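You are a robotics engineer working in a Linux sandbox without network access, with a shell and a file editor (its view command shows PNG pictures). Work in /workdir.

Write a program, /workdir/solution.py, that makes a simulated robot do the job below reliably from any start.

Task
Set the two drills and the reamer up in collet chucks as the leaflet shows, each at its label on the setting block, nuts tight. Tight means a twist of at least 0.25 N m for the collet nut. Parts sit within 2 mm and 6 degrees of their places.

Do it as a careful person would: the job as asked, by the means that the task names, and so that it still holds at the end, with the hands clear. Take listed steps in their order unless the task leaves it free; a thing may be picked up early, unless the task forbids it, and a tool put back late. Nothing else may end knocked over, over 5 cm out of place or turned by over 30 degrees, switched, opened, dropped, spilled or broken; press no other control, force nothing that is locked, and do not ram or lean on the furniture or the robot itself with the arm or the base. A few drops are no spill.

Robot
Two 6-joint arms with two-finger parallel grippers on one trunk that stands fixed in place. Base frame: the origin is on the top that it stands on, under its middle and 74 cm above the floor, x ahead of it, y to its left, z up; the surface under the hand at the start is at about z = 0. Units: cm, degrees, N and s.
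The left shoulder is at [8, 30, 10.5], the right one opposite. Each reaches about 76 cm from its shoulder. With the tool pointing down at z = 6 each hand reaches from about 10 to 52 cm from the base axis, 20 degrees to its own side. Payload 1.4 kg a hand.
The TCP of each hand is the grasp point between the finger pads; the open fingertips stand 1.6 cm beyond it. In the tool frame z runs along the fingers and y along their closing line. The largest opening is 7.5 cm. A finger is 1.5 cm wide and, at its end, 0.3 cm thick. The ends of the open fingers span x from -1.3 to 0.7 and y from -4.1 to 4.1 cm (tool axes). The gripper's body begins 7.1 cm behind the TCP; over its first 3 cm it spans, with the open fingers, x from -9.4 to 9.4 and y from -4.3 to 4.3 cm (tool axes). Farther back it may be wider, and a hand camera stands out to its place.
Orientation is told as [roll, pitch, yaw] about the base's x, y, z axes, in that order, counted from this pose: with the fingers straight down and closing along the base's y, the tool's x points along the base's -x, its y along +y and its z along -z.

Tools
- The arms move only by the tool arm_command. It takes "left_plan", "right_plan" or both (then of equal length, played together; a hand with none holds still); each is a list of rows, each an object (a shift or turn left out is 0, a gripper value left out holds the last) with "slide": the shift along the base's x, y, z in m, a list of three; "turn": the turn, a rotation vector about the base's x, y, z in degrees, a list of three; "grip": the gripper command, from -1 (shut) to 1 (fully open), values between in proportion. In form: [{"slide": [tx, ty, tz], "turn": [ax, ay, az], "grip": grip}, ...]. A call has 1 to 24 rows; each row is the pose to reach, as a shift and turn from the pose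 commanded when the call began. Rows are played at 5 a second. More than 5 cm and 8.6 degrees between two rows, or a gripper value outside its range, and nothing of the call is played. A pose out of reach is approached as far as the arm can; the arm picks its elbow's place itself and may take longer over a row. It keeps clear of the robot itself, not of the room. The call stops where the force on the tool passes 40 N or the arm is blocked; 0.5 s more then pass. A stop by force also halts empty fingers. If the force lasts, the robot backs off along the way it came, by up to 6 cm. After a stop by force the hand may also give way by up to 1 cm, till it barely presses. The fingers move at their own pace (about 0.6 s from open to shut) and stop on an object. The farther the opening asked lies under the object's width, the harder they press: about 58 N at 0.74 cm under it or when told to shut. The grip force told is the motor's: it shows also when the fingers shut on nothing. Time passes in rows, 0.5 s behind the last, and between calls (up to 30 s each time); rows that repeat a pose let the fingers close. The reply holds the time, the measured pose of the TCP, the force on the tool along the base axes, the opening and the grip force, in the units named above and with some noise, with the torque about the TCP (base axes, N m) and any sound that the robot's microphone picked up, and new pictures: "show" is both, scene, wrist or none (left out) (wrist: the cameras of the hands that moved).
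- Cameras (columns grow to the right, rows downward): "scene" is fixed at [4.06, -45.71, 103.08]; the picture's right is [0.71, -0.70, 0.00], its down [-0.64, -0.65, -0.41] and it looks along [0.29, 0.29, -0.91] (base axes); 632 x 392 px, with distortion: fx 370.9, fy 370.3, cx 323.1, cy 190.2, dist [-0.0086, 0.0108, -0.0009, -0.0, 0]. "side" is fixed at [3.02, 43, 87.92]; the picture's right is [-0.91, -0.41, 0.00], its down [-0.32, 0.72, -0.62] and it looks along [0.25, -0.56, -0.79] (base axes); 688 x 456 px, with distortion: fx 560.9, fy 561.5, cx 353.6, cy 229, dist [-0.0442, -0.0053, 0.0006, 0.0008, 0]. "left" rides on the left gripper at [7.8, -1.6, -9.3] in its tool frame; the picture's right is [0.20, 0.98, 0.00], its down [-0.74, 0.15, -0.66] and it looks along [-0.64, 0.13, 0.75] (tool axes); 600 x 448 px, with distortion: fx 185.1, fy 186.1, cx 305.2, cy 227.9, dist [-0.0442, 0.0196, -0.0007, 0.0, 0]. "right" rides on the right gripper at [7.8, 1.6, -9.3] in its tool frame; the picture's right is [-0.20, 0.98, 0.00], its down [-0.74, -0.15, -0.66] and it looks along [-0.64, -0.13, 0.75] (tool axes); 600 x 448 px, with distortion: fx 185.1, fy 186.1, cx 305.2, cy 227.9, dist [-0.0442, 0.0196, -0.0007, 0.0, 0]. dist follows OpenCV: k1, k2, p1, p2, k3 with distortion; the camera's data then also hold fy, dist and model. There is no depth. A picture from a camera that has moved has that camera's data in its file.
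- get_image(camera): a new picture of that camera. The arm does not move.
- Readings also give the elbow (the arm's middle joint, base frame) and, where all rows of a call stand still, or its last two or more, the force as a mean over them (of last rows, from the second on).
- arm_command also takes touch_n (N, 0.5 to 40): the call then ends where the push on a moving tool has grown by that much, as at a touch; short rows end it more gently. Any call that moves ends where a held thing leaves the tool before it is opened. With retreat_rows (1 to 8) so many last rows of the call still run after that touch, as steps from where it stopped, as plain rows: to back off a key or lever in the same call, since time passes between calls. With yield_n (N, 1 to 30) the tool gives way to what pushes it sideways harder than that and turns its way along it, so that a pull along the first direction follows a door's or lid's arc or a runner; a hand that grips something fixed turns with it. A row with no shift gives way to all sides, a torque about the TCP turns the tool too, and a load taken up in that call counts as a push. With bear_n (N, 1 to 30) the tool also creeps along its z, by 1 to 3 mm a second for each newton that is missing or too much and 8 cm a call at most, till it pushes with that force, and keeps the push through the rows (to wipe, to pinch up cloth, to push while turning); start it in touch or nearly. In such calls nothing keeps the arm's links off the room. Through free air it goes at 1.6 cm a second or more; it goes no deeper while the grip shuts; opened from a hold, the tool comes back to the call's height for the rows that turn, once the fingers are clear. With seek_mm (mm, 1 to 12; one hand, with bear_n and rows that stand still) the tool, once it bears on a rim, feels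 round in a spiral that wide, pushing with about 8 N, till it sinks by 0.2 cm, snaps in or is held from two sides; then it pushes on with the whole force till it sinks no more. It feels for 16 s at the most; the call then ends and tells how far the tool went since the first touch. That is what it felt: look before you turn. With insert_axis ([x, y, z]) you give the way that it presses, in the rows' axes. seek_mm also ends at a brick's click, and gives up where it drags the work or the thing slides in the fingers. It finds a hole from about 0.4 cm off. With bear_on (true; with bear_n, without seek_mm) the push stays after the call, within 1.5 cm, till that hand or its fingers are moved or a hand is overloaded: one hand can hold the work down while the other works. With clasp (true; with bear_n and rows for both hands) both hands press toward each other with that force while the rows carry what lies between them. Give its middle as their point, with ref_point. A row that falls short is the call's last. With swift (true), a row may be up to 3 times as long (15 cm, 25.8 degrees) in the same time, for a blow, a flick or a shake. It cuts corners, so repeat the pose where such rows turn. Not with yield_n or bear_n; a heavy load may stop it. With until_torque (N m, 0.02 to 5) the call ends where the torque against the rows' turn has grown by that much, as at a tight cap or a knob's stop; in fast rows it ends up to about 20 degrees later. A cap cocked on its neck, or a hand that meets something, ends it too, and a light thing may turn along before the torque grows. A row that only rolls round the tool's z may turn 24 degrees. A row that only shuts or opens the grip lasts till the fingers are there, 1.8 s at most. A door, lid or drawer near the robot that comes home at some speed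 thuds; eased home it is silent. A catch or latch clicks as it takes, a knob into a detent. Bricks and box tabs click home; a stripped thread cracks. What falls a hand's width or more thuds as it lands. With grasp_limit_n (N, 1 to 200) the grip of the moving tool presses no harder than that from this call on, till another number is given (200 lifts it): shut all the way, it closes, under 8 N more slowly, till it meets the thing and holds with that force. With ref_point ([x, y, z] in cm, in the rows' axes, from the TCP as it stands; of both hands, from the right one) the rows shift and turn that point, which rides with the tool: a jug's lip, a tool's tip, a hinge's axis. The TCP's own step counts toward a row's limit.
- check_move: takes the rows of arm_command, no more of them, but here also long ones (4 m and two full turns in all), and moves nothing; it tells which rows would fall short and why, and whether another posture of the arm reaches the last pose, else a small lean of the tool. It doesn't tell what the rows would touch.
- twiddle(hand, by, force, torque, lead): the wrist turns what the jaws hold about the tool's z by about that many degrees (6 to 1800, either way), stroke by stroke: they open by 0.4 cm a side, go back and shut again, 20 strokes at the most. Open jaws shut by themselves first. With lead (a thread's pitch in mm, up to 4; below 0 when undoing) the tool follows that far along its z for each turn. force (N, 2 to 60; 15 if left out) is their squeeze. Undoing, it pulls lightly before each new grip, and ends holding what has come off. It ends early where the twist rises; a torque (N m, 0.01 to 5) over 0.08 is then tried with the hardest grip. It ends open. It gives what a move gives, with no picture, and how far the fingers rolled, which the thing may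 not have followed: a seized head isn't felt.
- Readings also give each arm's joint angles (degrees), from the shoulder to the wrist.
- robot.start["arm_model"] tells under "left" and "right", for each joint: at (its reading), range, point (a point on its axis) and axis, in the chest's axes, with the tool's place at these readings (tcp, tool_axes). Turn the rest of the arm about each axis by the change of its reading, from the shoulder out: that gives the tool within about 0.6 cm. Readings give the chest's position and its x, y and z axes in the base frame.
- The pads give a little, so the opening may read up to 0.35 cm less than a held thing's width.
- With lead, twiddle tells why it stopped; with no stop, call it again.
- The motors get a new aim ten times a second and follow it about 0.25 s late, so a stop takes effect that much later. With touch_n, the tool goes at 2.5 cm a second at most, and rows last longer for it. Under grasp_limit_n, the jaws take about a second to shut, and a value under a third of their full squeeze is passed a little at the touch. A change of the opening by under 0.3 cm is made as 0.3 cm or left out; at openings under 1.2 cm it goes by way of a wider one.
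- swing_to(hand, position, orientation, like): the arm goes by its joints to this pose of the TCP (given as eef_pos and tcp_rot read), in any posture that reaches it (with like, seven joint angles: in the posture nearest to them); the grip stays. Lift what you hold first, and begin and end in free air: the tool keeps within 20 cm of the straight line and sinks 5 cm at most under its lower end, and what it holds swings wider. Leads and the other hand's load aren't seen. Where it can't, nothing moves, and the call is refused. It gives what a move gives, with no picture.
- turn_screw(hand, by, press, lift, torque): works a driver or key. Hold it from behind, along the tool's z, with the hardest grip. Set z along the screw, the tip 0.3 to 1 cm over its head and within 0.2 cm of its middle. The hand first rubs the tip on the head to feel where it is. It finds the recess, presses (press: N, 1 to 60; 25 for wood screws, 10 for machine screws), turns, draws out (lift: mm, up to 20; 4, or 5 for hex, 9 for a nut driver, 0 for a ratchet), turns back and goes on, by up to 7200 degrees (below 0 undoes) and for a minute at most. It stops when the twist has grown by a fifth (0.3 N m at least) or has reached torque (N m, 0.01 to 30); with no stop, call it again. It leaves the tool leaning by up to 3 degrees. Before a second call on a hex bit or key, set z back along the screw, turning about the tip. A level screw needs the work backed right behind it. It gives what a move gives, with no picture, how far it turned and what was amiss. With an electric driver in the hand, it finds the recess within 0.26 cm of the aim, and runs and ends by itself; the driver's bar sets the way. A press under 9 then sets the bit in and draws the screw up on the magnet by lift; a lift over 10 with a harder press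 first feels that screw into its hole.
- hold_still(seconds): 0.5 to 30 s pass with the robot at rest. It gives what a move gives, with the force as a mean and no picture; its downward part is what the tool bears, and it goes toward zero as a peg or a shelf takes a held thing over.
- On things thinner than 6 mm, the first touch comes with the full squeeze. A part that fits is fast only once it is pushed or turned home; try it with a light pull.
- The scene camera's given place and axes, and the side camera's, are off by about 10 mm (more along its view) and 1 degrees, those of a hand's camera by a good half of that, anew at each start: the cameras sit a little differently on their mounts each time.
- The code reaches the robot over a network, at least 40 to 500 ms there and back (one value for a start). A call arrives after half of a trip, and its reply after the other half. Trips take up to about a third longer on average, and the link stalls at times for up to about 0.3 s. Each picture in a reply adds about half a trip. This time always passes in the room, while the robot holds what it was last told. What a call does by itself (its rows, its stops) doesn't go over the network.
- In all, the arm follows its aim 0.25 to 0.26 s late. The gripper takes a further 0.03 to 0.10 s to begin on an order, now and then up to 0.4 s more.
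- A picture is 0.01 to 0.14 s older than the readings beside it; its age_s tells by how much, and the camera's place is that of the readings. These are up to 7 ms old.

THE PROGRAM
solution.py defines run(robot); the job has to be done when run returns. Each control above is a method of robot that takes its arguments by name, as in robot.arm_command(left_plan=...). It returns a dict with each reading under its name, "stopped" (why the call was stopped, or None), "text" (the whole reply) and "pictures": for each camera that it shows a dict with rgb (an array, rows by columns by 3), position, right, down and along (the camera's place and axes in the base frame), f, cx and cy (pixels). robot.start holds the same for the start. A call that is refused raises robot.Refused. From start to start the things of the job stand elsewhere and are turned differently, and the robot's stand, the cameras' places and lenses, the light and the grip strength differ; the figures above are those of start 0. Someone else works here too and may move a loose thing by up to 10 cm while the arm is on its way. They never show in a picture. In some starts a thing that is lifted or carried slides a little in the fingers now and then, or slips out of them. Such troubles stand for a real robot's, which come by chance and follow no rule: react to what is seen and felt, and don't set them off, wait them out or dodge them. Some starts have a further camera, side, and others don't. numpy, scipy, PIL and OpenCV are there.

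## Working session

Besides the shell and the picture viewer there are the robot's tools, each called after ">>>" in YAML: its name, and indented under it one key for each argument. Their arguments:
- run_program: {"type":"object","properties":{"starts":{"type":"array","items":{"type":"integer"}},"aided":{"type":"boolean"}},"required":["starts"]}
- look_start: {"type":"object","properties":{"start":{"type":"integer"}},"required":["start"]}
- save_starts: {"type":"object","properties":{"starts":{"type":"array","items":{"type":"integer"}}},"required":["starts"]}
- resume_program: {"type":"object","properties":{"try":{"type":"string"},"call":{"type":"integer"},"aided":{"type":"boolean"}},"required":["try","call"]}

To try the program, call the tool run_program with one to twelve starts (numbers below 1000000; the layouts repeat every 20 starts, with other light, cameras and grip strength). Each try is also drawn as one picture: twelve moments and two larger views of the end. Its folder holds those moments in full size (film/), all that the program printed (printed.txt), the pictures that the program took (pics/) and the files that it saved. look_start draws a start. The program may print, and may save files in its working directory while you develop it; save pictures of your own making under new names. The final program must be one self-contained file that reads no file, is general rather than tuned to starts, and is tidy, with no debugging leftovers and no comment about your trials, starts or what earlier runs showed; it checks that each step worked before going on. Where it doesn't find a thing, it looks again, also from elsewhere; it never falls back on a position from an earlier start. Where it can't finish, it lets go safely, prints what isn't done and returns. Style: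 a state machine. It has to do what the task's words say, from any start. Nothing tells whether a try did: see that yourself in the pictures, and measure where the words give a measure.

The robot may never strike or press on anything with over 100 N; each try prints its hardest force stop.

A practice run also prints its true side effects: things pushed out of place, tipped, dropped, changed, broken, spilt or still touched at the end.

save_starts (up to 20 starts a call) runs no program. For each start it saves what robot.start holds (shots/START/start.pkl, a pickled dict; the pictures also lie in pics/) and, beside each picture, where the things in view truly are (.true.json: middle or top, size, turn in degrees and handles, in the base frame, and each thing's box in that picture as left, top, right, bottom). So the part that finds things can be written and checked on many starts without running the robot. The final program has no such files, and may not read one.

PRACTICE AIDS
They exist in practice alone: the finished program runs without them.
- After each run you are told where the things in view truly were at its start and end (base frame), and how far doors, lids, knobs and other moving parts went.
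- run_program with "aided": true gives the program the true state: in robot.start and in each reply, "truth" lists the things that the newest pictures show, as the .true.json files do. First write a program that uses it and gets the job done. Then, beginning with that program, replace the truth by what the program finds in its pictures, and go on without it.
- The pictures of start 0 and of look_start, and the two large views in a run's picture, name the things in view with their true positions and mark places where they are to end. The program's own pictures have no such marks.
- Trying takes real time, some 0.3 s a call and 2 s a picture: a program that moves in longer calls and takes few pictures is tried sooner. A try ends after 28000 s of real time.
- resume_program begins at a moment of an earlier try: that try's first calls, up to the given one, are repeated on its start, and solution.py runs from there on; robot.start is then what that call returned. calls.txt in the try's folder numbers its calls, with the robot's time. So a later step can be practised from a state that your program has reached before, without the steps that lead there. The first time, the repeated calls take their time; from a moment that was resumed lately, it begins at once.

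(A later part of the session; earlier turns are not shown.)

```bash
cd /workdir; cat src/75_scout.py
```

```text
# ---------------------------------------------------------------- finding things in the pictures

def within_reach(places):
    return places[np.min([np.linalg.norm(places - foot(side), axis=1) for side in SIDES.values()], 0) < 64]


def detail(image):
    """How much each pixel stands out from its surroundings."""
    return np.linalg.norm(image - cv2.GaussianBlur(image, (0, 0), 6), axis=2)


def blotches(details):
    return cv2.GaussianBlur(np.clip(details - 0.1, 0, 0.3), (0, 0), 3)


STANDING_TOOL = 0.48    # the support from which a tool is taken to stand in a known hole
BENCH = within_reach(grid((2, 68), (-92, 70), 0.6))
WIDE_BENCH = grid((14, 74), (-68, 40), 1.2)
FIXTURES = {LEAFLET: 'leaflet', TOOL_STAND: 'tool stand', CHUCK_STAND: 'chuck stand'}


class Scout:
    """One search: the pictures taken for it, the places that hint at a part, and those looked at in vain."""

    def __init__(self, chart, lost_at=None):
        self.chart, self.cell, self.lost_at = chart, chart.cell, lost_at
        self.views, self.hints, self.refuted = [], [], []
        self.overview = self.change = None
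        self.places = within_reach(grid((4, 64), (-86, 62), 2))
        self.coverage = np.zeros(len(self.places))
        self.looks = 0

    @property
    def lenience(self):
        """How far a rating may fall short; it grows as the search goes on."""
        return 0.015 * np.clip(self.looks + len(self.refuted) - 4, 0, 10)

    def handy(self, places):
        """Which places are worth searching; their ring widens with every look."""
        return self.chart.handy(places, 53 + 2 * self.looks) if self.chart.block else True

    def fresh(self, places):
        """Which of these have not been looked at in vain."""
        refuted = [apart(places, place) > 3 for place, margin in self.refuted if margin <= -self.lenience]
        return np.all([self.handy(places), *refuted], 0)

    def add(self, view):
        self.views = [*self.views[:9], *self.views[9:][-5:], self.chart.bearings(view)]
        told = Sight(self.cell, view).read(self.places + Z, np.zeros((1, 3)), np.array([RED]))[:, 0, 1]
        self.coverage += told ** 3

    def uncovered(self, view):
        """The pixels of a picture that show neither an arm nor a known part."""
        others = [thing for thing in self.cell.things if thing not in self.chart.parts]
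        return 1 - view.spread(self.cell.hidden(view.camera, view.ends(), others), 7)

    def compare(self, view):
        """Take hints from what has changed in the fixed camera's picture since all was last in order."""
        self.add(view)
        self.overview = view
        if not self.chart.overviews:
            return
        earlier, free = self.chart.overviews[0]
        free = free * self.uncovered(view)
        change = np.log((view.blurred(0.9) + 8) / (earlier.blurred(0.9) + 8)) * free[..., None]
        self.change = np.dstack([cv2.dilate(np.linalg.norm(change, axis=2), np.ones((3, 3))), free])
        self.review(view, np.linalg.norm(change, axis=2) > 0.3)
        change = blotches(np.minimum(detail(change), 1.5 * detail(np.log(view.blurred(0.9) + 8))) * free)
        spots = BENCH + np.outer(self.chart.ground(BENCH) + 1, Z)
        strength = view.values(change, spots) * self.handy(spots)
        while strength.max() > 0.012 and len(self.hints) < 5:
            self.hints.append(spots[strength.argmax()])
            strength[apart(spots, self.hints[-1]) < 6] = 0

    def review(self, view, changed):
        """Forget a stand that has been moved, and what stood in it."""
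        for stand in self.chart.stands:
            if view.values(changed.astype(np.float32), stand.pose @ stand.shape.skin[:, :3]).mean() > 0.25:
                for part in self.chart.loose:
                    if stand.shape.solids[-1].distance(stand.pose.local(part.pose.p)) < 0.5:
                        self.chart.forget(part)
                self.chart.forget(stand)
                self.lost_at = None

    def novelty(self, part):
        """A change in the fixed camera's picture speaks for a part's place; none, against one that has been carried."""
        if self.change is None:
            return 0.0
        points, camera = part.pose @ part.shape.cloud, self.overview.camera
        change, free = self.overview.values(self.change, points).T
        free *= self.overview.frames(camera.pose.local(points))
        free *= ~self.cell.behind_things(camera.pose.p, points + 0.2 * Z, [part])
        share = (free * np.clip(change / 0.25, 0, 1)).sum() / (free.sum() + 1e-6)
        return np.interp(share, (0.45, 0.9), (-0.25 if part.hold else 0, 0.1)) * min(4 * free.mean(), 1)

    def conclude(self):
        for view in self.cell.recall([self.overview]) if not self.chart.missing else ():
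            self.chart.overviews.append((view, self.uncovered(view)))

    def sights(self, views):
        return [Sight(self.cell, view) for view in self.cell.recall(views)]

    def remeasure(self):
        for view in self.cell.recall(self.views):
            self.chart.bearings(view)

    def next_spot(self):
        """The part of the bench most worth a further look."""
        self.looks += 1
        centre, reach = (self.lost_at, 12) if self.lost_at is not None else (vec(28, -10, 0), 40)
        want = np.exp(-1.5 * self.coverage - apart(self.places, centre) / reach)
        want *= (self.chart.ground(self.places) < 1) & self.handy(self.places)
        gaps = apart(self.places[:, None], self.places)
        best = (np.exp(-(gaps / 8) ** 2) @ want * np.sqrt(want)).argmax()
        self.coverage += 0.5 * np.exp(-(gaps[best] / 6) ** 2)
        return self.places[best]

    def find_fixtures(self):
        cell, fixed = self.cell, self.chart.fixed
        if BLOCK not in fixed:
            found = [(*best, view) for view in cell.recall(self.views)
                     for best in search([Sight(cell, view)], BLOCK, BENCH)]
            score, pose, view = max(found, key=lambda item: item[0], default=(0, None, None))
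            if score < 0.45:
                return
            fixed[BLOCK] = cell.add('block', BLOCK, pose, spread_of((1.5, 1.5, 0.02), (0.02, 0.02, 3)))
            self.views.insert(0, self.views.pop(self.views.index(view)))
            self.remeasure()
        known = len(fixed)
        for shape, name in FIXTURES.items():
            for score, pose in search(self.sights(self.views), shape, WIDE_BENCH) if shape not in fixed else ():
                if score > 0.5:
                    fixed[shape] = cell.add(name, shape, pose, spread_of((0.8, 0.8, 0.02), (0.02, 0.02, 3)))
                if score > 0.5 and shape is LEAFLET:
                    cell.add('wall', WALL, Pose(pose @ vec(0, 9.65, 0), fixed[BLOCK].pose.R), np.zeros(6))
        if len(fixed) > known:
            self.remeasure()

    def find_tools(self):
        """Tell the tools in their stand apart by their colours."""
        parts = [part for part in self.chart.missing if part.shape in TOOLS]
        holes = [hole.place for hole in self.chart.vacant(self.chart.holes(TOOLS[0]))]
        if parts and holes and self.lost_at is None:
            sights = self.sights(self.views)
            scores = np.array([likeness(sights, part.shape, np.eye(3), np.array(holes)) for part in parts])
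            for i, j in zip(*linear_sum_assignment(-scores)):
                self.chart.admit(parts[i], Pose(holes[j]))

    def oddity(self, places):
        """The place that stands out most from the bare bench in the fixed camera's picture, and by how much."""
        spots = places + 1.5 * Z
        for view in self.cell.recall([self.overview]):
            free = 1 - view.spread(self.cell.hidden(view.camera, view.ends()), 9)
            odd = blotches(detail(np.log(view.blurred(0.9) + 8)) * free)
            at, *around = (view.values(odd, spots + way) for way in (0, *ring(6.5, 0, 16)[:, :3]))
        strength = 5 * (at - np.max(around, 0))
        return strength.max(), spots[strength.argmax()]

    def find_parts(self):
        """Enter the parts that plainly stand upright. Gives the likeliest place for another, or None."""
        self.find_tools()
        places, leads = BENCH[self.fresh(BENCH)], []
        for kind in dict.fromkeys(part.kind for part in self.chart.missing):
            parts = [part for part in self.chart.missing if part.kind is kind]
            for score, pose in search(self.sights(self.views), kind.shape, places, len(parts) + 2):
                if parts and score > kind.least and pose.axis[2] > 0.99 and self.lost_at is None \
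                        and kind not in TOOL_KINDS:
                    self.chart.admit(parts.pop(), pose)
                elif parts:
                    leads.append((min(score / kind.least, 1.5), pose @ kind.shape.centre))
        least = np.clip(0.35 + 0.15 * (len(self.refuted) - self.looks), 0.25, 0.9)
        leads = [lead for lead in (*leads, self.oddity(places)) if lead[0] > least] + [(0.3, hint) for hint in self.hints]
        if self.lost_at is not None:
            below = self.lost_at * (1, 1, 0)
            leads.append((0.7, below + Z * (self.chart.ground(below[None])[0] + 1)))
            leads = [(worth + 1.2 * any(apart(hint, place) < 5 for hint in self.hints) - apart(below, place) / 40, place)
                     for worth, place in leads]
        leads = [lead for lead in leads if self.chart.missing and self.fresh(lead[1])]
        return max(leads, key=lambda lead: lead[0])[1] if leads else None

    def resting(self, shape, place):
        """For each way that a shape can be turned, the places near a spot where it would stay so."""
        ground = self.chart.ground(grid((-12, 12), (-12, 12), 0.25) + place).reshape(97, 97)
        props = cv2.dilate(ground, np.ones((5, 5)))
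        shifts = grid((-3.6, 3.6), (-3.6, 3.6), 0.3)
        points = np.vstack([shape.corners, shape.cloud[::len(shape.cloud) // 80 + 1]]) - shape.centre
        turns = [about(Z, yaw) @ rest.pose.R for rest in RESTS[shape]
                 for yaw in range(0, rest.yaws.stop, max(rest.yaws.step // 2, 1))]
        ways = [way for way in sphere(1500) if 0 < way[2] < 0.9] if shape in TOOLS else sphere(300)
        for i, R in enumerate(turns + [turning(Z, way) for way in ways if ground[16:-16, 16:-16].any()]):
            cloud, places = points @ R.T, place * (1, 1, 0) + shifts - R @ shape.centre
            cells = tuple(np.rint((shifts[:, None, :2] + cloud[:, :2] + 12) / 0.25).astype(int).T[::-1])
            needed, level, under = ground[cells].T - cloud[:, 2], -cloud[:, 2].min(), props[cells].T
            if i < len(turns):
                yield R, places[(needed > level + 0.3).mean(1) < 0.2] + level * Z
            touching = needed.max(1)[:, None] + cloud[:, 2] - under < 0.12
            borne = (touching @ (cloud @ ring(1, 0, 8)[:, :3].T > -0.35)).all(1) & (touching * under).any(1)
            yield R, (places + np.outer(needed.max(1), Z))[borne]

    def guesses(self, sights, part, place):
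        """The likeliest poses of a part near a place: at rest on something, propped up, or in a hole."""
        shape, found, chosen = part.shape, [], []
        for R, places in self.resting(shape, place):
            if len(places):
                scores = agreement(sights, shape, R, places)
                pose = Pose(places[scores.argmax()], R)
                found.append((scores.max() + 0.1 * self.chart.at_rest(shape, pose), pose))
        for _, pose in sorted(found, key=lambda item: -item[0]):
            alike = [other for other in chosen if abs(other.axis[2] - pose.axis[2]) < 0.2]
            if len(chosen) < 7 and len(alike) < 3 and all(angle(pose.axis, other.axis) > 14 for other in alike):
                chosen.append(pose)
        berths = self.chart.vacant(self.chart.berths(part.kind), part)
        return chosen + [Pose(berth.place) for berth in berths if apart(berth.place, place) < 5]

    def fit(self, part, guess, views):
        self.chart.admit(part, guess)
        for view in self.cell.recall(views):
            self.cell.measure(view, part, 0.2)

    def rating(self, part, guess, views, sights):
        """By how much a part, fitted to all the views from a guess, passes for being there."""
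        with self.cell.kalman.supposing():
            self.fit(part, guess, views)
            fits = [fit for view in self.cell.recall(views) if (fit := self.cell.align(view, part)[0])]
            support = sum(fit.support * fit.length for fit in fits) / (sum(fit.length for fit in fits) + 40)
            rating = support + agreement(sights, part.shape, part.pose.R, part.pose.p[None])[0] / 2 + self.novelty(part)
            needed = STANDING_TOOL if part.shape in TOOLS and part.carrier else part.kind.sure
        self.chart.forget(part)
        return rating + 0.08 * self.chart.at_rest(part.shape, guess) - needed

    def examine(self, place, views):
        """Which missing part the views show best near a place: its rating, the part and its rough pose."""
        sights = self.sights(views)
        parts = {part.kind: part for part in self.chart.missing}.values()
        guesses = [(part, pose @ spin) for part in parts
                   for pose in self.guesses(sights, part, place) for spin in part.spins]
        rated = [(self.rating(*guess, views, sights), *guess) for guess in guesses]
        return max(rated, key=lambda item: item[0], default=(-1, None, None))

    def accept(self, part, guess, views):
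        self.fit(part, guess, views)
        for view in self.cell.recall(views):
            self.chart.read_ends(view, part)
        self.hints = [hint for hint in self.hints if apart(hint, part.centre) > 6]
        self.chart.seated(part)
```

```bash
cd /workdir; cat src/80_plans.py
```

```text
# ---------------------------------------------------------------- choosing how to take and place a part

PITCHES = (8, 15, 25, 35, 45, 53, 60, 75, 90, 105, 118, 128, 140, 155, 170,
           -15, -35, -50, -60, -75, -90, -110, -130, -142, -155)
STAND_OFF, LEAST_GAP, TIGHT_GAP, TIGHT_PLAY = 5.5, 0.3, 0.08, 0.9
STROKE_OPENING, STROKE_STAND_OFF = NUT_HOLD.width + 1.2, 2.5


@cache
def adjusted(shape, hold, pitch, hand):
    """A hold, moved along the part until the fingers miss the rest of it; None if they never do."""
    for rise in (0, 0.3, 0.6, 0.9):
        moved = replace(hold, height=hold.height + rise)
        clouds = [moved.grasp(azimuth, pitch).local(shape.cloud) for azimuth in (0, 45, 90)]
        if hand.gaps(np.vstack(clouds), hold.width + (0.9 if hold.width < 4.3 else 1.3)).min() > 0.28:
            return moved
    return None


def grasps(shape, hold, pose, hand):
    """The grasps that come from above, each no deeper than what the part rests on allows."""
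    first = bearing(-pose.R[2]) if abs(pose.axis[2]) < 0.95 else 0
    tips, floor = hand.extremes(hold.opening)[0], max((pose @ shape.corners)[:, 2].min(), 0)
    for azimuth, pitch in itertools.product(first + np.arange(0, 360, 15), (90, -90) if hold.roll else PITCHES):
        tool = pose @ hold.grasp(azimuth, pitch)
        if tool.axis[2] < -0.45 and abs(tool.R[2, 1]) < 0.55:
            depth = round(hold.depth + max(floor + 0.15 - (tool @ tips)[:, 2].min(), 0) / -tool.axis[2], 1)
            fitted = depth < 1.55 and adjusted(shape, replace(hold, depth=depth), pitch, hand)
            if fitted:
                yield fitted, azimuth, pitch


def strain(arm, tools):
    """A cost for how near some tool poses bring an arm to its limits."""
    postures = [arm.linkage.joints_for(tool) for tool in tools]
    least = min(map(slack, postures))
    if least < 2.5:
        return np.inf
    return 3 / least + 0.5 * (postures[0][5] / 100) ** 2 + 0.5 * ((postures[0][4] - 90) / 50) ** 2


def crowding(room, tools, width, least=LEAST_GAP):
    """A cost for how near some tool poses bring an arm to other things and to its own foot."""
    postures = [room.arm.linkage.joints_for(tool) for tool in tools]
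    gap = min(room.gap(q, width) for q in postures)
    if gap < least:
        return np.inf
    return max(0.7 / gap - 0.35, 0) + 6 * max(2.2 - min(room.own_gaps(q, width)[0] for q in postures), 0)


def cheapest(options):
    """Of (first cost, functions for further costs, item), the least total cost and its item."""
    best = np.inf, None
    for cost, further, item in sorted(options, key=lambda option: option[0]):
        for each in further:
            cost += each() if cost < best[0] else 0
        if cost < best[0]:
            best = cost, item
    return best


@dataclass
class Transfer:
    """One arm takes a part with a grasp and sets it down in a seat."""
    arm: Arm
    part: Part
    hold: Hold
    grasp: Pose
    seat: Seat
    planned: Pose
    spin: float = 0.0

    def taking(self):
        """The grasp follows the part's place and axis, but not its spin."""
        pose = self.part.pose
        return Pose(pose.p, turning(self.planned.axis, pose.axis) @ self.planned.R) @ self.grasp

    def placing(self, lift):
        return self.seat.pose(self.spin, lift) @ self.part.placement.inverse

    @property
    def above(self):
        return self.seat.misfit(self.part)[1]

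    @property
    def droops(self):
        """Whether the part's weight may swing it between the pads."""
        return self.part.shape is CHUCK and self.planned.axis[2] < 0.9

    @property
    def outdated(self):
        """Whether the part lies otherwise than planned for; the spin of a lying one is too unsure to count."""
        pose = self.part.pose
        distance, degrees = self.planned.gap(pose)
        return distance > 1 or (degrees if pose.axis[2] > 0.9 else angle(pose.axis, self.planned.axis)) > 8


@dataclass
class Push:
    """One arm shifts a part with its shut fingertips, from a pose behind the part's centre."""
    arm: Arm
    part: Part
    behind: Pose
    shift: np.ndarray

    def taking(self):
        return self.behind.shifted(self.part.centre)


class Planner:
    """Chooses arms, grasps, resting places and viewpoints, shunning the tool poses that have failed."""

    def __init__(self, chart):
        self.chart, self.cell = chart, chart.cell
        self.shunned = []

    def shun(self, tool):
        return sum(2 * np.exp(-norm(np.divide(tool.gap(other), (4, 25))) ** 2) for other in self.shunned)

    def effort(self, arm, tools):
        cost = strain(arm, tools)
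        return cost + self.shun(tools[0]) if cost < np.inf else cost

    def lift_for(self, kind, pose):
        """How far a part has to rise to be free of its hole and of the bench."""
        if any(norm(berth.place - pose.p) < 1 for berth in self.chart.berths(kind)):
            return 5.2 if kind is CHUCK_KIND else 4.2
        return 2.5

    def takings(self, part, pose, holds, least_gap=LEAST_GAP):
        """Ways to take a part: a first cost, a function for the cost of crowding, the arm, the hold and its angles."""
        lift, options = self.lift_for(part.kind, pose), []
        for arm in self.cell.arms:
            room = Room(arm, [part], alone=True)
            for hold, azimuth, pitch in (each for basic in holds for each in grasps(part.shape, basic, pose, arm.hand.shape)):
                tool = pose @ hold.grasp(azimuth, pitch)
                tools = [tool, backed(tool, 2.5), backed(tool, STAND_OFF), tool.shifted(Z * lift)]
                cost = self.effort(arm, tools) + abs(tool.R[2, 1]) * (pose.axis[2] < 0.9) + 2 * (hold.play == TIGHT_PLAY)
                cost += abs(hold.height - part.shape.centre[2]) / 4
                if cost < np.inf:
                    options.append((cost, cache(partial(crowding, room, tools, hold.opening, least_gap)), arm, hold, azimuth, pitch))
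        return options

    def placing(self, room, seat, grasp, hold, least_gap=LEAST_GAP):
        """The least cost of setting down a part that is grasped so, and the spin for it."""
        options = []
        for spin in seat.spins:
            low, high = (seat.pose(spin, lift) @ grasp for lift in (0, seat.entry + 1.5))
            tools = [low, high, backed(low, 3.5)]
            cost = self.effort(room.arm, tools) if low.axis[2] < 0.1 else np.inf
            options.append((cost, [partial(crowding, room, tools, hold.opening, least_gap)], spin))
        return cheapest(options)

    def room_at(self, arm, part, seat):
        return Room(arm, [part, *self.chart.stack(seat.station)], alone=True)

    def direct(self, part, pose, seat, takings):
        """The least cost of bringing a part from a pose to a seat in one go, and the way to do it."""
        rooms, options = {arm: self.room_at(arm, part, seat) for arm in self.cell.arms}, []

        @cache
        def placing(arm, hold, azimuth, pitch):
            return self.placing(rooms[arm], seat, hold.grasp(azimuth, pitch), hold)[0]

        for cost, crowded, arm, hold, azimuth, pitch in takings:
            grasp = hold.grasp(azimuth, pitch)
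            slant = abs(pitch - 10) if seat.carrier else angle(pose.R @ grasp.axis, -Z)
            further = crowded, partial(placing, arm, hold, azimuth if len(seat.spins) < 3 else 0, pitch)
            options.append((cost + min(slant / 35, slant / 100 + 0.9) ** 2, further[::-1 if seat.carrier else 1],
                            Transfer(arm, part, hold, grasp, seat, pose)))
        return cheapest(options)

    def free_spots(self, part, near):
        """Some free spots in the middle of the bench, the roomiest and nearest first."""
        spots = grid((18, 44), (-50, 26), 4)
        free = np.minimum(Room(self.cell.right, [part], alone=True).tree.query(spots + 2 * Z)[0], 11)
        order = np.argsort(np.linalg.norm(spots - near, axis=1) / 8 - free)
        chosen = []
        for spot in spots[order][free[order] > 6.5]:
            if len(chosen) < 6 and all(norm(spot - other) > 9 for other in chosen):
                chosen.append(spot)
        return chosen

    def rests(self, part, leans):
        """Seats on the bench: upright; lying, let go with the upper end raised by each of the leans; upside down."""
        shape = part.shape
        spots = self.free_spots(part, (part.centre + self.chart.block.centre) / 2)
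        lying = nearest_rest(shape, ON_SIDE).pose.R

        def resting(spot, R):
            return Pose(spot - (R @ shape.centre) * (1, 1, 0) - Z * (shape.corners @ R[2]).min(), R)

        def standing(R):
            poses = [resting(spot, R) for spot in spots if shape is NUT or shape in COLLETS]
            return [Seat(pose, settled=pose) for pose in poses]

        yield from standing(np.eye(3))
        for lean, spot, heading in itertools.product(leans, spots, range(0, 360, 45)):
            let_go, settled = (resting(spot, about(Z, heading) @ about(X, -each) @ lying) for each in (lean, 0))
            yield Seat(let_go, settled=settled)
        yield from standing(about(X, 180))

    def onward(self, part, pose, seats):
        """The cheapest move from a pose into one of the seats; the earlier ones are preferred."""
        best, takings = (np.inf, None), self.takings(part, pose, part.kind.holds[:1])
        for rank, seat in enumerate(self.chart.vacant(seats, part)):
            extra = 1.2 * rank + 1.5 * (seat.station is None)
            if extra < best[0]:
                cost, transfer = self.direct(part, pose, seat, takings)
                best = min(best, (cost + extra, transfer), key=lambda option: option[0])
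        return best

    def relay(self, part):
        """A first leg to a rest on the bench from which the part can be brought further, or which has more room."""
        holds = [*part.kind.holds, *(replace(hold, play=TIGHT_PLAY) for hold in part.kind.holds)]
        takings = self.takings(part, part.pose, holds, TIGHT_GAP)
        seats = self.chart.perches(part.kind) or self.chart.seats(part.kind)
        inverted, best = part.pose.axis[2] < -0.7, (np.inf, None)
        for rest in self.rests(part, (0, -12, -24) if inverted else (0,)):
            first, transfer = self.direct(part, part.pose, rest, takings)
            if first < best[0]:
                second = min(self.onward(part, rest.settled, seats)[0], 30) + rest.pose().gap(rest.settled)[1] / 20
                best = min(best, (first + second, transfer), key=lambda option: option[0])
                if best[0] < 7 or second < 4:
                    break
        return best[1]

    def transfer(self, kind):
        """The next move toward setting in a part of this kind, or None. Fallen ones go first."""
        seats = self.chart.seats(kind) + self.chart.perches(kind)
        parts = [part for part in self.chart.loose if part.kind is kind]
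        parts.sort(key=lambda part: apart(part.centre, self.chart.block.centre))
        fallen = [part for part in parts if part.pose.axis[2] < 0.9 or part.pose.p[2] > 1.2]
        for group in [[part] for part in fallen] + [[part for part in parts if part not in fallen]]:
            options = (self.onward(part, part.pose, seats) for part in group)
            transfer = min(options, key=lambda option: option[0], default=(0, None))[1]
            if transfer:
                return transfer
        return next(filter(None, map(self.relay, parts)), None)

    def push(self, part):
        """A push that brings a part from where it cannot be taken toward where it can, or None."""
        shape, pose, options = part.shape, part.pose, []
        cloud, rooms = pose @ shape.cloud, [Room(arm, [part], alone=True) for arm in self.cell.arms]
        aim = Pose(part.centre - Z * min(part.centre[2] - cloud[:, 2].min() - 0.35, 0.5))
        angles = itertools.product((0, 90, -90), range(0, 360, 30), (0, 20, 35, 50, 60, -25))
        tools = [aim @ Hold(0, 1.55, 0, roll).grasp(azimuth, pitch) for roll, azimuth, pitch in angles]

        @cache
        def prospect(*shift):
            gaps = [rooms[0].load_gap(shape, pose.shifted(vec(*shift) * share + Z * 0.3)) for share in np.linspace(0, 1, 9)]
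            if min(gaps) < min(gaps[0], 0) - 0.2:
                return np.inf
            takings = self.takings(part, pose.shifted(shift), part.kind.holds)
            least = cheapest((cost, [crowded], None) for cost, crowded, *_ in takings)[0]
            return min(least, 14 - gaps[-1]) + norm(vec(*shift)) / 4

        for room, tool, heading in itertools.product(rooms, tools, bearing(pose.axis) + np.arange(0, 360, 30)):
            way = about(Z, heading) @ X
            starts = (tool.shifted(-way * back) for back in np.arange(0.5, shape.reach + 2.5, 0.5))
            start = strain(room.arm, [tool]) < np.inf and next(
                (start for start in starts if room.arm.hand.shape.gaps(start.local(cloud), 0).min() > 0.3), None)
            for shift in (way * 3, way * 7) if start else ():
                start = start.shifted(Z * max(0.25 - (start @ HandShape.TIP.corners)[:, 2].min(), 0))
                stops = [start, start.shifted(shift / 2), start.shifted(shift), backed(start, STAND_OFF)]
                further = partial(crowding, room, stops, 0, 0.2), partial(prospect, *shift)
                options.append((self.effort(room.arm, stops), further, Push(room.arm, part, start.shifted(-part.centre), shift)))
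        return cheapest(options)[1]

    def destination(self, move, giving_up):
        """The move, with a seat and a spin for the part as it now lies in the fingers: as planned, or any other."""
        part, chart = move.part, self.chart
        others = chart.vacant(chart.seats(part.kind) + chart.perches(part.kind), part) if move.seat.carrier else []
        for seat in itertools.chain([] if giving_up else [move.seat, *others], self.rests(part, (0, 15, 30, 45, 60, 90))):
            room = self.room_at(move.arm, part, seat)
            room.load = None
            finer = replace(seat, spins=range(0, 360, 5)) if seat.spins == Seat.spins else seat
            spin = self.placing(room, finer, part.placement.inverse, move.hold, TIGHT_GAP)[1]
            if spin is not None:
                return replace(move, seat=seat, spin=spin)
        return None

    def stroke(self, nut):
        """The arm, the pitch and the first and last azimuth of the widest stroke for turning a nut."""
        options, centre = [], Pose(nut.pose.p)
        for arm in self.cell.arms:
            room = Room(arm, self.chart.stack(nut.station), alone=True)
            azimuths = bearing(nut.centre - foot(arm.side)) + np.arange(-100, 101, 10)
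            for pitch in (0, 8, 15, 25, 35, 45):
                span = []
                for azimuth in azimuths:
                    tools = [centre.shifted(Z * lift) @ NUT_HOLD.grasp(azimuth, pitch) for lift in (0.3, -0.7)]
                    free = strain(arm, tools) < 1.6 and crowding(room, tools, STROKE_OPENING) < 0.6
                    span = span[-15:] + [azimuth] if free else []
                    if len(span) > 3:
                        middle = centre @ NUT_HOLD.grasp(np.mean(span), pitch)
                        cost = pitch / 6 - len(span) + 2 * self.effort(arm, [backed(middle, STROKE_STAND_OFF)])
                        options.append((cost, (), (arm, pitch, span[-1], span[0])))
        return cheapest(options)[1]

    def vantage(self, point, distance, eyes):
        """An arm and a tool pose from which to see a point, unlike the earlier eyes if that can be."""
        around = point + ring(1.2, 0.5, 6)[:, :3]
        options = []

        def covered(eye):
            return 6 * self.cell.behind_things(eye, around).mean()

        for arm in self.cell.arms:
            room = Room(arm, alone=True)
            for azimuth, pitch, more in itertools.product(range(0, 360, 20), (0, 15, 30, 45, 60), (0, 4, 10, 20)):
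                tool = Pose(point) @ Hold(0, distance + more, 0).grasp(azimuth, pitch)
                eye = tool @ arm.camera.placement.p
                alike = sum(max(1 - angle(eye - point, other - point) / 45, 0) for other in eyes)
                cost = self.effort(arm, [tool]) + 3 * alike + pitch / 40 + more / 8 if tool.p[2] > 11.5 else np.inf
                options.append((cost, [partial(covered, eye), partial(crowding, room, [tool], 7.5, 1.2)], (arm, tool)))
        return cheapest(options)[1]

    def outpost(self, move):
        """A tool pose from which the idle hand sees a part over its seat, across the view of the hand that holds it."""
        holder, arm, seat = move.arm, move.arm.other, move.seat
        point = seat.pose(0, seat.entry + 1).p
        upright, sight = point + np.outer((-0.5, 0.5, 1.5, 2.5), Z), bearing(holder.camera.pose.p - point)
        room, own, options = Room(arm), [move.part, *self.chart.stack(seat.station)], []
        others = [part.centre - point for part in self.chart.parts if part.station is not None and part not in own]

        def covered(eye):
            in_line = any(abs(cross(unit(eye - point), other)[2]) < 2.2 for other in others)
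            return 1.5 * in_line + 6 * (self.cell.behind_things(eye, upright, own) | holder.hides(eye, upright)).mean()

        def in_the_way(tool):
            gap = min(room.hand_gap(tool.shifted(way * 6), 7.5) for way in (Z, holder.pose.axis))
            return 0 if gap > 1 else np.inf

        for azimuth, pitch, distance in itertools.product(range(0, 360, 15), (35, 45, 55, 62), (11, 14, 18, 24)):
            tool = Pose(point) @ Hold(0, distance, 0).grasp(azimuth, pitch)
            eye = tool @ arm.camera.placement.p
            cost = self.effort(arm, [tool]) + 5 * np.cos((bearing(eye - point) - sight) * DEG) ** 2
            further = partial(covered, eye), partial(crowding, room, [tool], 7.5, 2), partial(in_the_way, tool)
            options.append((cost + distance / 8 - pitch / 60 + 1, further, tool))
        return cheapest(options)[1]
```

```bash
cd /workdir; cat src/90_job.py
```

```text
# ---------------------------------------------------------------- the job, as a state machine

class State(Enum):
    (SURVEY, SEARCH, INSPECT, CHOOSE, APPROACH, GRASP, CARRY, INSERT, RELEASE, TIGHTEN,
     RECOVER, FINISH, PUSH) = range(13)


LOOKOUTS = {'right': (-55, -5, 40), 'left': (10, -30, -65)}
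THREAD_PITCH, TIGHT_TORQUE, FULL_TURN, MOST_TURN = 0.15, 0.5, 1460, 2400
MOST_LOOKS, MOST_SETBACKS = 18, 20
GRIPPING, SLIDING, SLIPPING = (0.2, 0.08, 1), (0.12, 0.5, 2), (0.5, 1.0, 8)


class Job:
    """Each state is a method that does one step, checks it, and names the next state."""

    def __init__(self, robot):
        self.robot, self.cell = robot, Cell(robot)
        self.chart = Chart(self.cell)
        self.planner, self.scout = Planner(self.chart), Scout(self.chart)
        self.move = self.lead = self.watcher = None
        self.setbacks = self.setbacks_in_hand = 0
        self.state = State.SURVEY

    def run(self):
        while self.state:
            self.step()

    def step(self):
        try:
            self.state = getattr(self, self.state.name.lower())()
        except (Setback, self.robot.Refused, np.linalg.LinAlgError) as trouble:
            print(f'{self.state.name.lower()}: {trouble}')
            self.setbacks += 1
            self.state = State.RECOVER

    def make_way(self, arm):
        self.watcher = None
        park(arm.other)

    def miss(self, part):
        """Give up the belief about where a part is, and have it searched for near its last place."""
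        self.scout = Scout(self.chart, part.centre)
        self.chart.forget(part)

    def lose(self, part, why):
        self.miss(part)
        raise Setback(f'the {part.name} {why}')

    # ------------------------------------------------------------ looking for things

    def survey(self):
        cell = self.cell
        for arm in cell.arms:
            self.scout.add(cell.picture(arm.name))
        for arm in (cell.right, cell.left):
            for heading in LOOKOUTS[arm.name]:
                opening = 7.5 if heading == LOOKOUTS[arm.name][0] else 0
                travel(arm, facing_out(arm.side, heading, 24, 21, 12), opening, show='wrist')
                self.scout.add(cell.picture(arm.name))
            park(arm)
        self.scout.compare(cell.picture('scene'))
        return State.SEARCH

    def peer_at(self, point, distance, views):
        """Add a picture of a point to some others, taken from elsewhere."""
        vantage = self.planner.vantage(point, distance, [view.eye for view in views])
        if vantage:
            arm, tool = vantage
            self.planner.shunned.append(tool)
            self.make_way(arm)
            travel(arm, tool, 7.5, show='wrist')
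            views.append(self.cell.picture(arm.name))
            self.scout.add(views[-1])

    def search(self):
        scout, chart = self.scout, self.chart
        scout.find_fixtures()
        self.lead = scout.find_parts() if chart.block else None
        if self.lead is not None and len(scout.refuted) < MOST_LOOKS:
            return State.INSPECT
        if not chart.missing or scout.looks >= MOST_LOOKS:
            scout.conclude()
            return State.CHOOSE if chart.block else State.FINISH
        self.peer_at(scout.next_spot(), 16, [])
        return State.SEARCH

    def inspect(self):
        scout, place, views, margin = self.scout, self.lead, [], -1
        for _ in range(2):
            for _ in range(2):
                self.peer_at(place, 9, views)
            if views:
                margin, part, guess = scout.examine(place, views)
            if not -0.3 < margin < 0.2:
                break
            place = guess @ part.shape.centre
        if margin > -scout.lenience:
            scout.accept(part, guess, views)
        else:
            scout.refuted.append((self.lead, margin))
        return State.SEARCH

    # ------------------------------------------------------------ moving a part

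    def choose(self):
        chart = self.chart
        self.move, self.watcher, self.setbacks_in_hand = None, None, 0
        if chart.slack_nuts:
            return State.TIGHTEN
        level = min(len(chart.stack(station)) for station in range(3))
        if level == len(STEPS):
            return State.FINISH
        kinds = [kind for kind in dict.fromkeys(STEPS[level]) if chart.seats(kind)]
        for kind in sorted(kinds, key=lambda kind: chart.seats(kind)[0].place[1]):
            self.move = self.planner.transfer(kind)
            if self.move:
                return State.APPROACH
        cramped = [part for part in chart.loose if part.kind in kinds]
        self.move = next(filter(None, (self.planner.push(part) for part in cramped if not part.carrier)), None)
        if self.move:
            return State.PUSH
        self.scout = Scout(chart)
        self.setbacks += 3
        if cramped:
            self.lose(cramped[0], 'cannot be taken as it seems to lie')
        raise Setback(f'no {kinds[0].name} has been found')

    def see_part(self):
        move = self.move
        if not self.chart.recognise(self.chart.look(move.arm), move.part, min(0.04 * self.setbacks, 0.16)):
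            self.lose(move.part, 'is not where it was')

    def approach(self):
        move = self.move
        self.make_way(move.arm)
        travel(move.arm, backed(move.taking(), STAND_OFF), move.hold.opening + 0.3, show='wrist')
        self.see_part()
        self.setbacks += 0.5 * move.outdated
        return State.CHOOSE if move.outdated and self.setbacks < MOST_SETBACKS else State.GRASP

    def close_in(self):
        arm, goal = self.move.arm, self.move.taking()
        for _ in range(3):
            arm.glide(goal, 0.6, touch_n=10)
            if arm.pose.gap(goal)[0] < 0.25:
                break
        if arm.pose.gap(goal)[0] > 0.45:
            raise Setback(f'the hand does not get to the {self.move.part.name}')

    def push(self):
        move, planned = self.move, self.move.taking()
        self.make_way(move.arm)
        travel(move.arm, backed(planned, STAND_OFF), 0, show='wrist')
        self.see_part()
        if planned.gap(move.taking())[0] > 1:
            raise Setback(f'the {move.part.name} lies otherwise than it seemed')
        self.close_in()
        move.arm.glide(move.taking().shifted(move.shift), 0.5, touch_n=8)
        self.lose(move.part, 'had to be pushed to where it can be taken')

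    def grasp(self):
        move = self.move
        arm, part, hold = move.arm, move.part, move.hold
        arm.glide(backed(move.taking(), 2.5), opening=hold.opening, show='wrist')
        self.see_part()
        if angle(move.planned.axis, part.pose.axis) > 15:
            raise Setback(f'the {part.name} lies otherwise than it seemed')
        self.close_in()
        lift = self.planner.lift_for(part.kind, part.pose)
        arm.grip(0)
        if not hold.fits(arm.width):
            self.lose(part, 'is not between the fingers')
        held = arm.pose.inverse @ part.pose
        part.put(held.shifted(-Y * (held @ (Z * hold.height))[1]), np.zeros(6), arm.linkage)
        arm.held, part.hold = part, hold
        self.cell.kalman.loosen(part.slot, self.slide(*GRIPPING))
        retreat(arm, Z, lift, 8, show='wrist')
        self.see_load(self.see_seat())
        return State.CARRY

    def slide(self, level, down, tilt):
        """How the part may have moved between the pads: by so many cm level and down, and so many degrees."""
        part = self.move.part
        R = part.placement.R
        spread = doubt(part.shape, R, 0, (0.6, tilt + 4 * self.move.droops, 0.6), 3, Z * part.hold.height)
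        spread[:3, :3] = R.T @ np.diag((1, 0.2, 1)) @ self.move.arm.pose.R.T * (level, level, down)
        return spread

    def see_seat(self):
        """Pictures from the hand at work and from the one that looks on."""
        views = [self.chart.look(arm) for arm in (self.move.arm, self.watcher) if arm]
        for view, below in itertools.product(views, self.chart.stack(self.move.seat.station)):
            if norm(below.centre - view.eye) < 32:
                self.cell.measure(view, below, 0.45)
        return views

    def follow(self, views, least):
        """Whether all the pictures show the part where it is believed to be in the fingers."""
        return all([self.cell.measure(view, self.move.part, least) for view in views])

    def see_load(self, views):
        """Measure how the part has moved in the fingers; of a thin tool only a view from the side tells that."""
        part, droops = self.move.part, self.move.droops
        thin = part.shape in TOOLS
        pivots = [Pose().turned(about(part.placement.R[1], degrees), Z * part.hold.height)
                  for degrees in (range(-30, 31, 10) if droops else (0,))]
        trials = ((SLIDING, 0.5), (SLIPPING, 0.45), (SLIDING, 0.3))[self.setbacks_in_hand > 0:]

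        def seen(view):
            spins = part.spins if view is views[0] and self.state is not State.INSERT else [Pose()]
            steps = [pivot @ spin for pivot in pivots for spin in spins]
            return any(self.cell.track(view, part, self.slide(*way), least, steps) for way, least in trials)

        self.follow(views[:thin], 0.4)
        if views[thin:] and not any([seen(view) for view in views[thin:]]):
            raise Setback(f'the {part.name} cannot be made out between the fingers')

    def watch(self):
        """Have the idle hand look on from the side."""
        move = self.move
        tool = move.seat.carrier and not self.watcher and self.planner.outpost(move)
        if tool:
            with suppress(Setback):
                travel(move.arm.other, tool, 7.5)
                self.watcher = move.arm.other
                self.cell.kalman.loosen(move.part.slot, self.slide(*SLIDING))

    def carry(self):
        giving_up = self.setbacks_in_hand > 1 + (self.move.seat.carrier is not None)
        move = self.planner.destination(self.move, giving_up)
        if not move:
            raise Setback(f'the {self.move.part.name} cannot be set down as it is held')
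        self.move = move
        self.make_way(move.arm)
        travel(move.arm, move.placing(move.seat.entry + 1.5), show='wrist')
        if move.part.shape in TOOLS or move.planned.axis[2] < 0.9:
            self.watch()
        self.see_load(self.see_seat())
        shifted = move.arm.pose.gap(move.placing(move.seat.entry + 1.5))[1] > 10
        self.setbacks_in_hand += 0.5 * shifted
        return State.CARRY if shifted and not giving_up else State.INSERT

    def lowest(self):
        """How far above its seat the part has to be let go, for the fingers to stay clear."""
        move = self.move
        room = Room(move.arm)
        return next((lift for lift in np.arange(0, move.seat.entry, 0.1)
                     if room.hand_gap(move.placing(lift), move.arm.width + 0.2) > 0.25), move.seat.entry - 1)

    def line_up(self):
        """Hover just above the seat until the pictures show the part in line with it."""
        move = self.move
        for lift in (0.8, 0.4, 0.3, 0.3, 0.3):
            if move.arm.pose.gap(move.placing(0))[1] > 20:
                raise Setback(f'the {move.part.name} has turned in the fingers')
            move.arm.glide(move.placing(move.seat.entry + lift), 0.6, show='wrist')
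            views = self.see_seat()
            if not self.follow(views, 0.5):
                self.see_load(views)
            if lift < 0.5 and move.seat.misfit(move.part)[0] < 0.1:
                break
        if move.above > move.seat.entry + 2:
            raise Setback(f'the {move.part.name} cannot be brought to its seat')

    def depth(self):
        """By a new look: how far the part has gone into its seat; nothing if it is beside it."""
        move = self.move
        self.follow(self.see_seat(), 0.45)
        aside, above, _ = move.seat.misfit(move.part)
        return move.seat.entry - above if aside < 0.65 else 0.0

    def deep_enough(self, depth):
        """Whether the part may be let go; all but a nut slide home from part of the way."""
        return depth > (self.move.seat.entry - self.lowest() - 0.35 if self.move.part.shape is NUT else 1.6)

    def lower(self):
        """Lower the part, with a halt where it should have entered; whether it is down."""
        move = self.move
        entry, lowest = move.seat.entry, self.lowest()
        lifts = [*np.arange(entry + 0.1, entry - 0.8, -0.2), *np.arange(entry - 1.1, lowest, -0.45)]
        lifts = [lift for lift in lifts if lift > lowest] + [lowest if lowest else -0.3]
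        depth = entry - move.above
        for halt in (entry - 0.8, -1, -1, -1)[not self.watcher:]:
            goals = [move.placing(lift) for lift in lifts if halt < lift < move.above] or [move.arm.pose]
            move.arm.play(move.arm.postures(goals + goals[-1:]), touch_n=7, show='wrist')
            before, depth = depth, self.depth()
            if depth > entry - lowest - 0.35:
                return True
            if depth < max(before, 0) + 0.25:
                break
        return self.deep_enough(depth)

    def seek(self, millimetres):
        """Feel round for the hole; whether the part went in."""
        move, arm = self.move, self.move.arm
        axis = arm.reading.R @ arm.pose.R.T @ -move.seat.pose().axis
        arm.play([arm.linkage.q] * 2, bear_n=6, seek_mm=millimetres, insert_axis=axis.tolist(), show='wrist')
        arm.aim = arm.reading
        return self.deep_enough(self.depth())

    def back_out(self):
        """Lift the part straight up until it is free, and see how the push has moved it in the fingers."""
        move = self.move
        lift = np.clip(move.seat.entry + 1 - move.above, 1, 9)
        retreat(move.arm, Z, lift, lift, show='wrist')
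        self.watch()
        self.see_load(self.see_seat())

    def insert(self):
        move = self.move
        if not move.seat.carrier:
            move.arm.glide(move.placing(-0.4), 0.4, touch_n=6)
            return State.RELEASE
        for millimetres in (0, 0, 4, 0):
            self.line_up()
            if self.lower() or millimetres and self.seek(millimetres):
                return State.RELEASE
            self.back_out()
        raise Setback(f'the {move.part.name} does not go in')

    def see_seated(self):
        """Whether the hand that has let the part go sees it near its seat, and then the one that looks on."""
        arm, part = self.move.arm, self.move.part
        leeway = doubt(part.shape, part.placement.R, (0.15, 0.15, 0.5), 3)
        spins = part.spins[:None if self.move.seat.station is None else 1]
        fits = [self.cell.track(self.chart.look(arm), part, leeway, 0.35, spins)]
        if self.watcher:
            with suppress(Setback):
                park(arm)
            fits.append(self.cell.track(self.chart.look(self.watcher), part, leeway, 0.35, spins))
        return all(fits) and (part.shape not in TOOLS or np.mean([fit.support for fit in fits]) > STANDING_TOOL)

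    def release(self):
        move, chart = self.move, self.chart
        arm, part, seat = move.arm, move.part, move.seat
        arm.held = None
        if seat.carrier:
            chart.settle(part, seat)
            part.station = None
        else:
            chart.admit(part, seat.settled @ Pose(R=about(Z, move.spin)))
        arm.grip(move.hold.opening)
        withdraw(arm, 3.5, show='wrist')
        if not seat.carrier:
            self.see_part()
        elif not (self.see_seated() and chart.seated(part)):
            self.lose(part, 'does not sit in its place')
        if part.station is None:
            self.setbacks += 1
            self.planner.shunned.append(arm.pose)
        else:
            self.setbacks, self.planner.shunned, chart.overviews = 0, [], chart.overviews[-1:]
        return State.CHOOSE if self.setbacks <= MOST_SETBACKS else State.FINISH

    # ------------------------------------------------------------ tightening

    def tighten(self):
        nut = self.chart.slack_nuts[0]
        chuck, plan = nut.carrier, self.planner.stroke(nut)
        if not plan:
            raise Setback('neither arm can turn the nut')
        arm, pitch, first, last = plan

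        def tool(azimuth):
            return Pose(chuck.pose @ (Z * nut.placement.p[2])) @ NUT_HOLD.grasp(azimuth, pitch)

        def heading():
            return (first + last) / 2 + wrap(bearing(-arm.pose.R[:, 0]) - (first + last) / 2)

        def swing(end, step=7.8):
            count = int(abs(end - heading()) / step) + 1
            return arm.postures(map(tool, [*np.linspace(heading(), end, count + 1)[1:], end]))

        def turn(end, opening, step=7.8, **options):
            start = heading()
            reply = arm.play([arm.linkage.q] * 2 + swing(end, step), opening, 0.3, **options)
            if abs(arm.width - NUT_HOLD.width) > 0.25:
                raise Setback('the fingers do not have the nut')
            nut.turned += start - heading()
            sunk = THREAD_PITCH * np.clip(nut.turned, 0, FULL_TURN) / 360
            nut.placement = Pose(Z * (NUT_KIND.seat - sunk), nut.placement.R)
            return reply['stopped']

        def screw_on():
            while not nut.tight and nut.turned < MOST_TURN:
                arm.play([arm.linkage.q] + swing(first), STROKE_OPENING, 0.3)
                squeeze, step = (0.35, 7.8) if nut.turned < FULL_TURN - 250 else (0.6, 4)
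                stopped = turn(last, NUT_HOLD.width - squeeze, step, until_torque=0.3)
                while stopped and not nut.tight and heading() > last - 3:
                    turn(heading() - 3, 0)
                    nut.tight = arm.torque[2] > TIGHT_TORQUE

        def screw_off():
            nut.tight = False
            for _ in range(int((nut.turned + 90) / (first - last)) + 1):
                arm.play([arm.linkage.q] + swing(last), STROKE_OPENING, 0.3)
                turn(first, 0, until_torque=1.2)

        self.make_way(arm)
        middle = (first + last) / 2
        self.planner.shunned.append(backed(tool(middle), STROKE_STAND_OFF))
        travel(arm, backed(tool(middle), STROKE_STAND_OFF), STROKE_OPENING + 0.6, show='wrist')
        self.cell.measure(self.chart.look(arm), chuck, 0.4)
        arm.glide(tool(middle), 1.0, opening=STROKE_OPENING)
        screw_on()
        if nut.turned < FULL_TURN / 2:
            screw_off()
            screw_on()
        arm.grip(STROKE_OPENING + 0.6)
        withdraw(arm, 3.5, show='wrist')
        if not nut.tight:
            nut.station, nut.turned = None, 0.0
            raise Setback('the nut does not take the thread')
        return State.CHOOSE

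    # ------------------------------------------------------------ when something goes wrong

    def recover(self):
        move, cell = self.move, self.cell
        if self.setbacks > MOST_SETBACKS + 4:
            return State.FINISH
        if move and move.arm.held and move.hold.fits(move.arm.width):
            return self.recover_in_hand()
        self.move = None
        if move and move.arm.held:
            self.miss(move.part)
            move.arm.held = None
        elif move:
            self.planner.shunned.append(move.taking())
        if move and move.part in self.chart.missing:
            cell.take(self.robot.hold_still(seconds=2))
            self.scout.add(cell.picture(move.arm.name))
        for arm in cell.arms:
            if arm.pose.p[2] < 14 or Room(arm, alone=True).gap(arm.linkage.q, arm.width) < 1:
                arm.grip(min(arm.width + 1.2, 7.5))
                withdraw(arm, 5)
        if self.setbacks > MOST_SETBACKS:
            return State.FINISH
        if not self.chart.missing:
            return State.CHOOSE
        for arm in cell.arms:
            park(arm)
        self.scout.compare(cell.picture('scene'))
        return State.SEARCH

    def recover_in_hand(self):
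        """Lift the part clear, to try another way to a seat or to put it down."""
        move = self.move
        self.setbacks_in_hand += 1
        self.planner.shunned.append(move.placing(0))
        if self.setbacks_in_hand < 5 and Room(move.arm, alone=True).gap(move.arm.linkage.q, move.arm.width) < 0.5:
            lift = np.clip(move.seat.entry + 1 - move.above, 1, 9)
            retreat(move.arm, Z, lift, lift)
        return State.CARRY

    def finish(self):
        for station, colour in enumerate(('red', 'blue', 'yellow')):
            stack = self.chart.stack(station)
            undone = [f'no {step[station].name} is set in' for step in STEPS[len(stack):]]
            if undone or not stack[-1].tight:
                print(f'Not done at the {colour} label:', ', '.join(undone) or 'the nut is not tight')
        for arm in self.cell.arms:
            with suppress(Setback, self.robot.Refused):
                if arm.held:
                    arm.held, height = None, (arm.held.pose @ arm.held.shape.corners)[:, 2].min()
                    arm.glide(arm.pose.shifted(-Z * height), 0.5, touch_n=6)
                    arm.grip(min(arm.width + 2, 7.5))
                    withdraw(arm, 5)
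                park(arm)


def run(robot):
    Job(robot).run()
```

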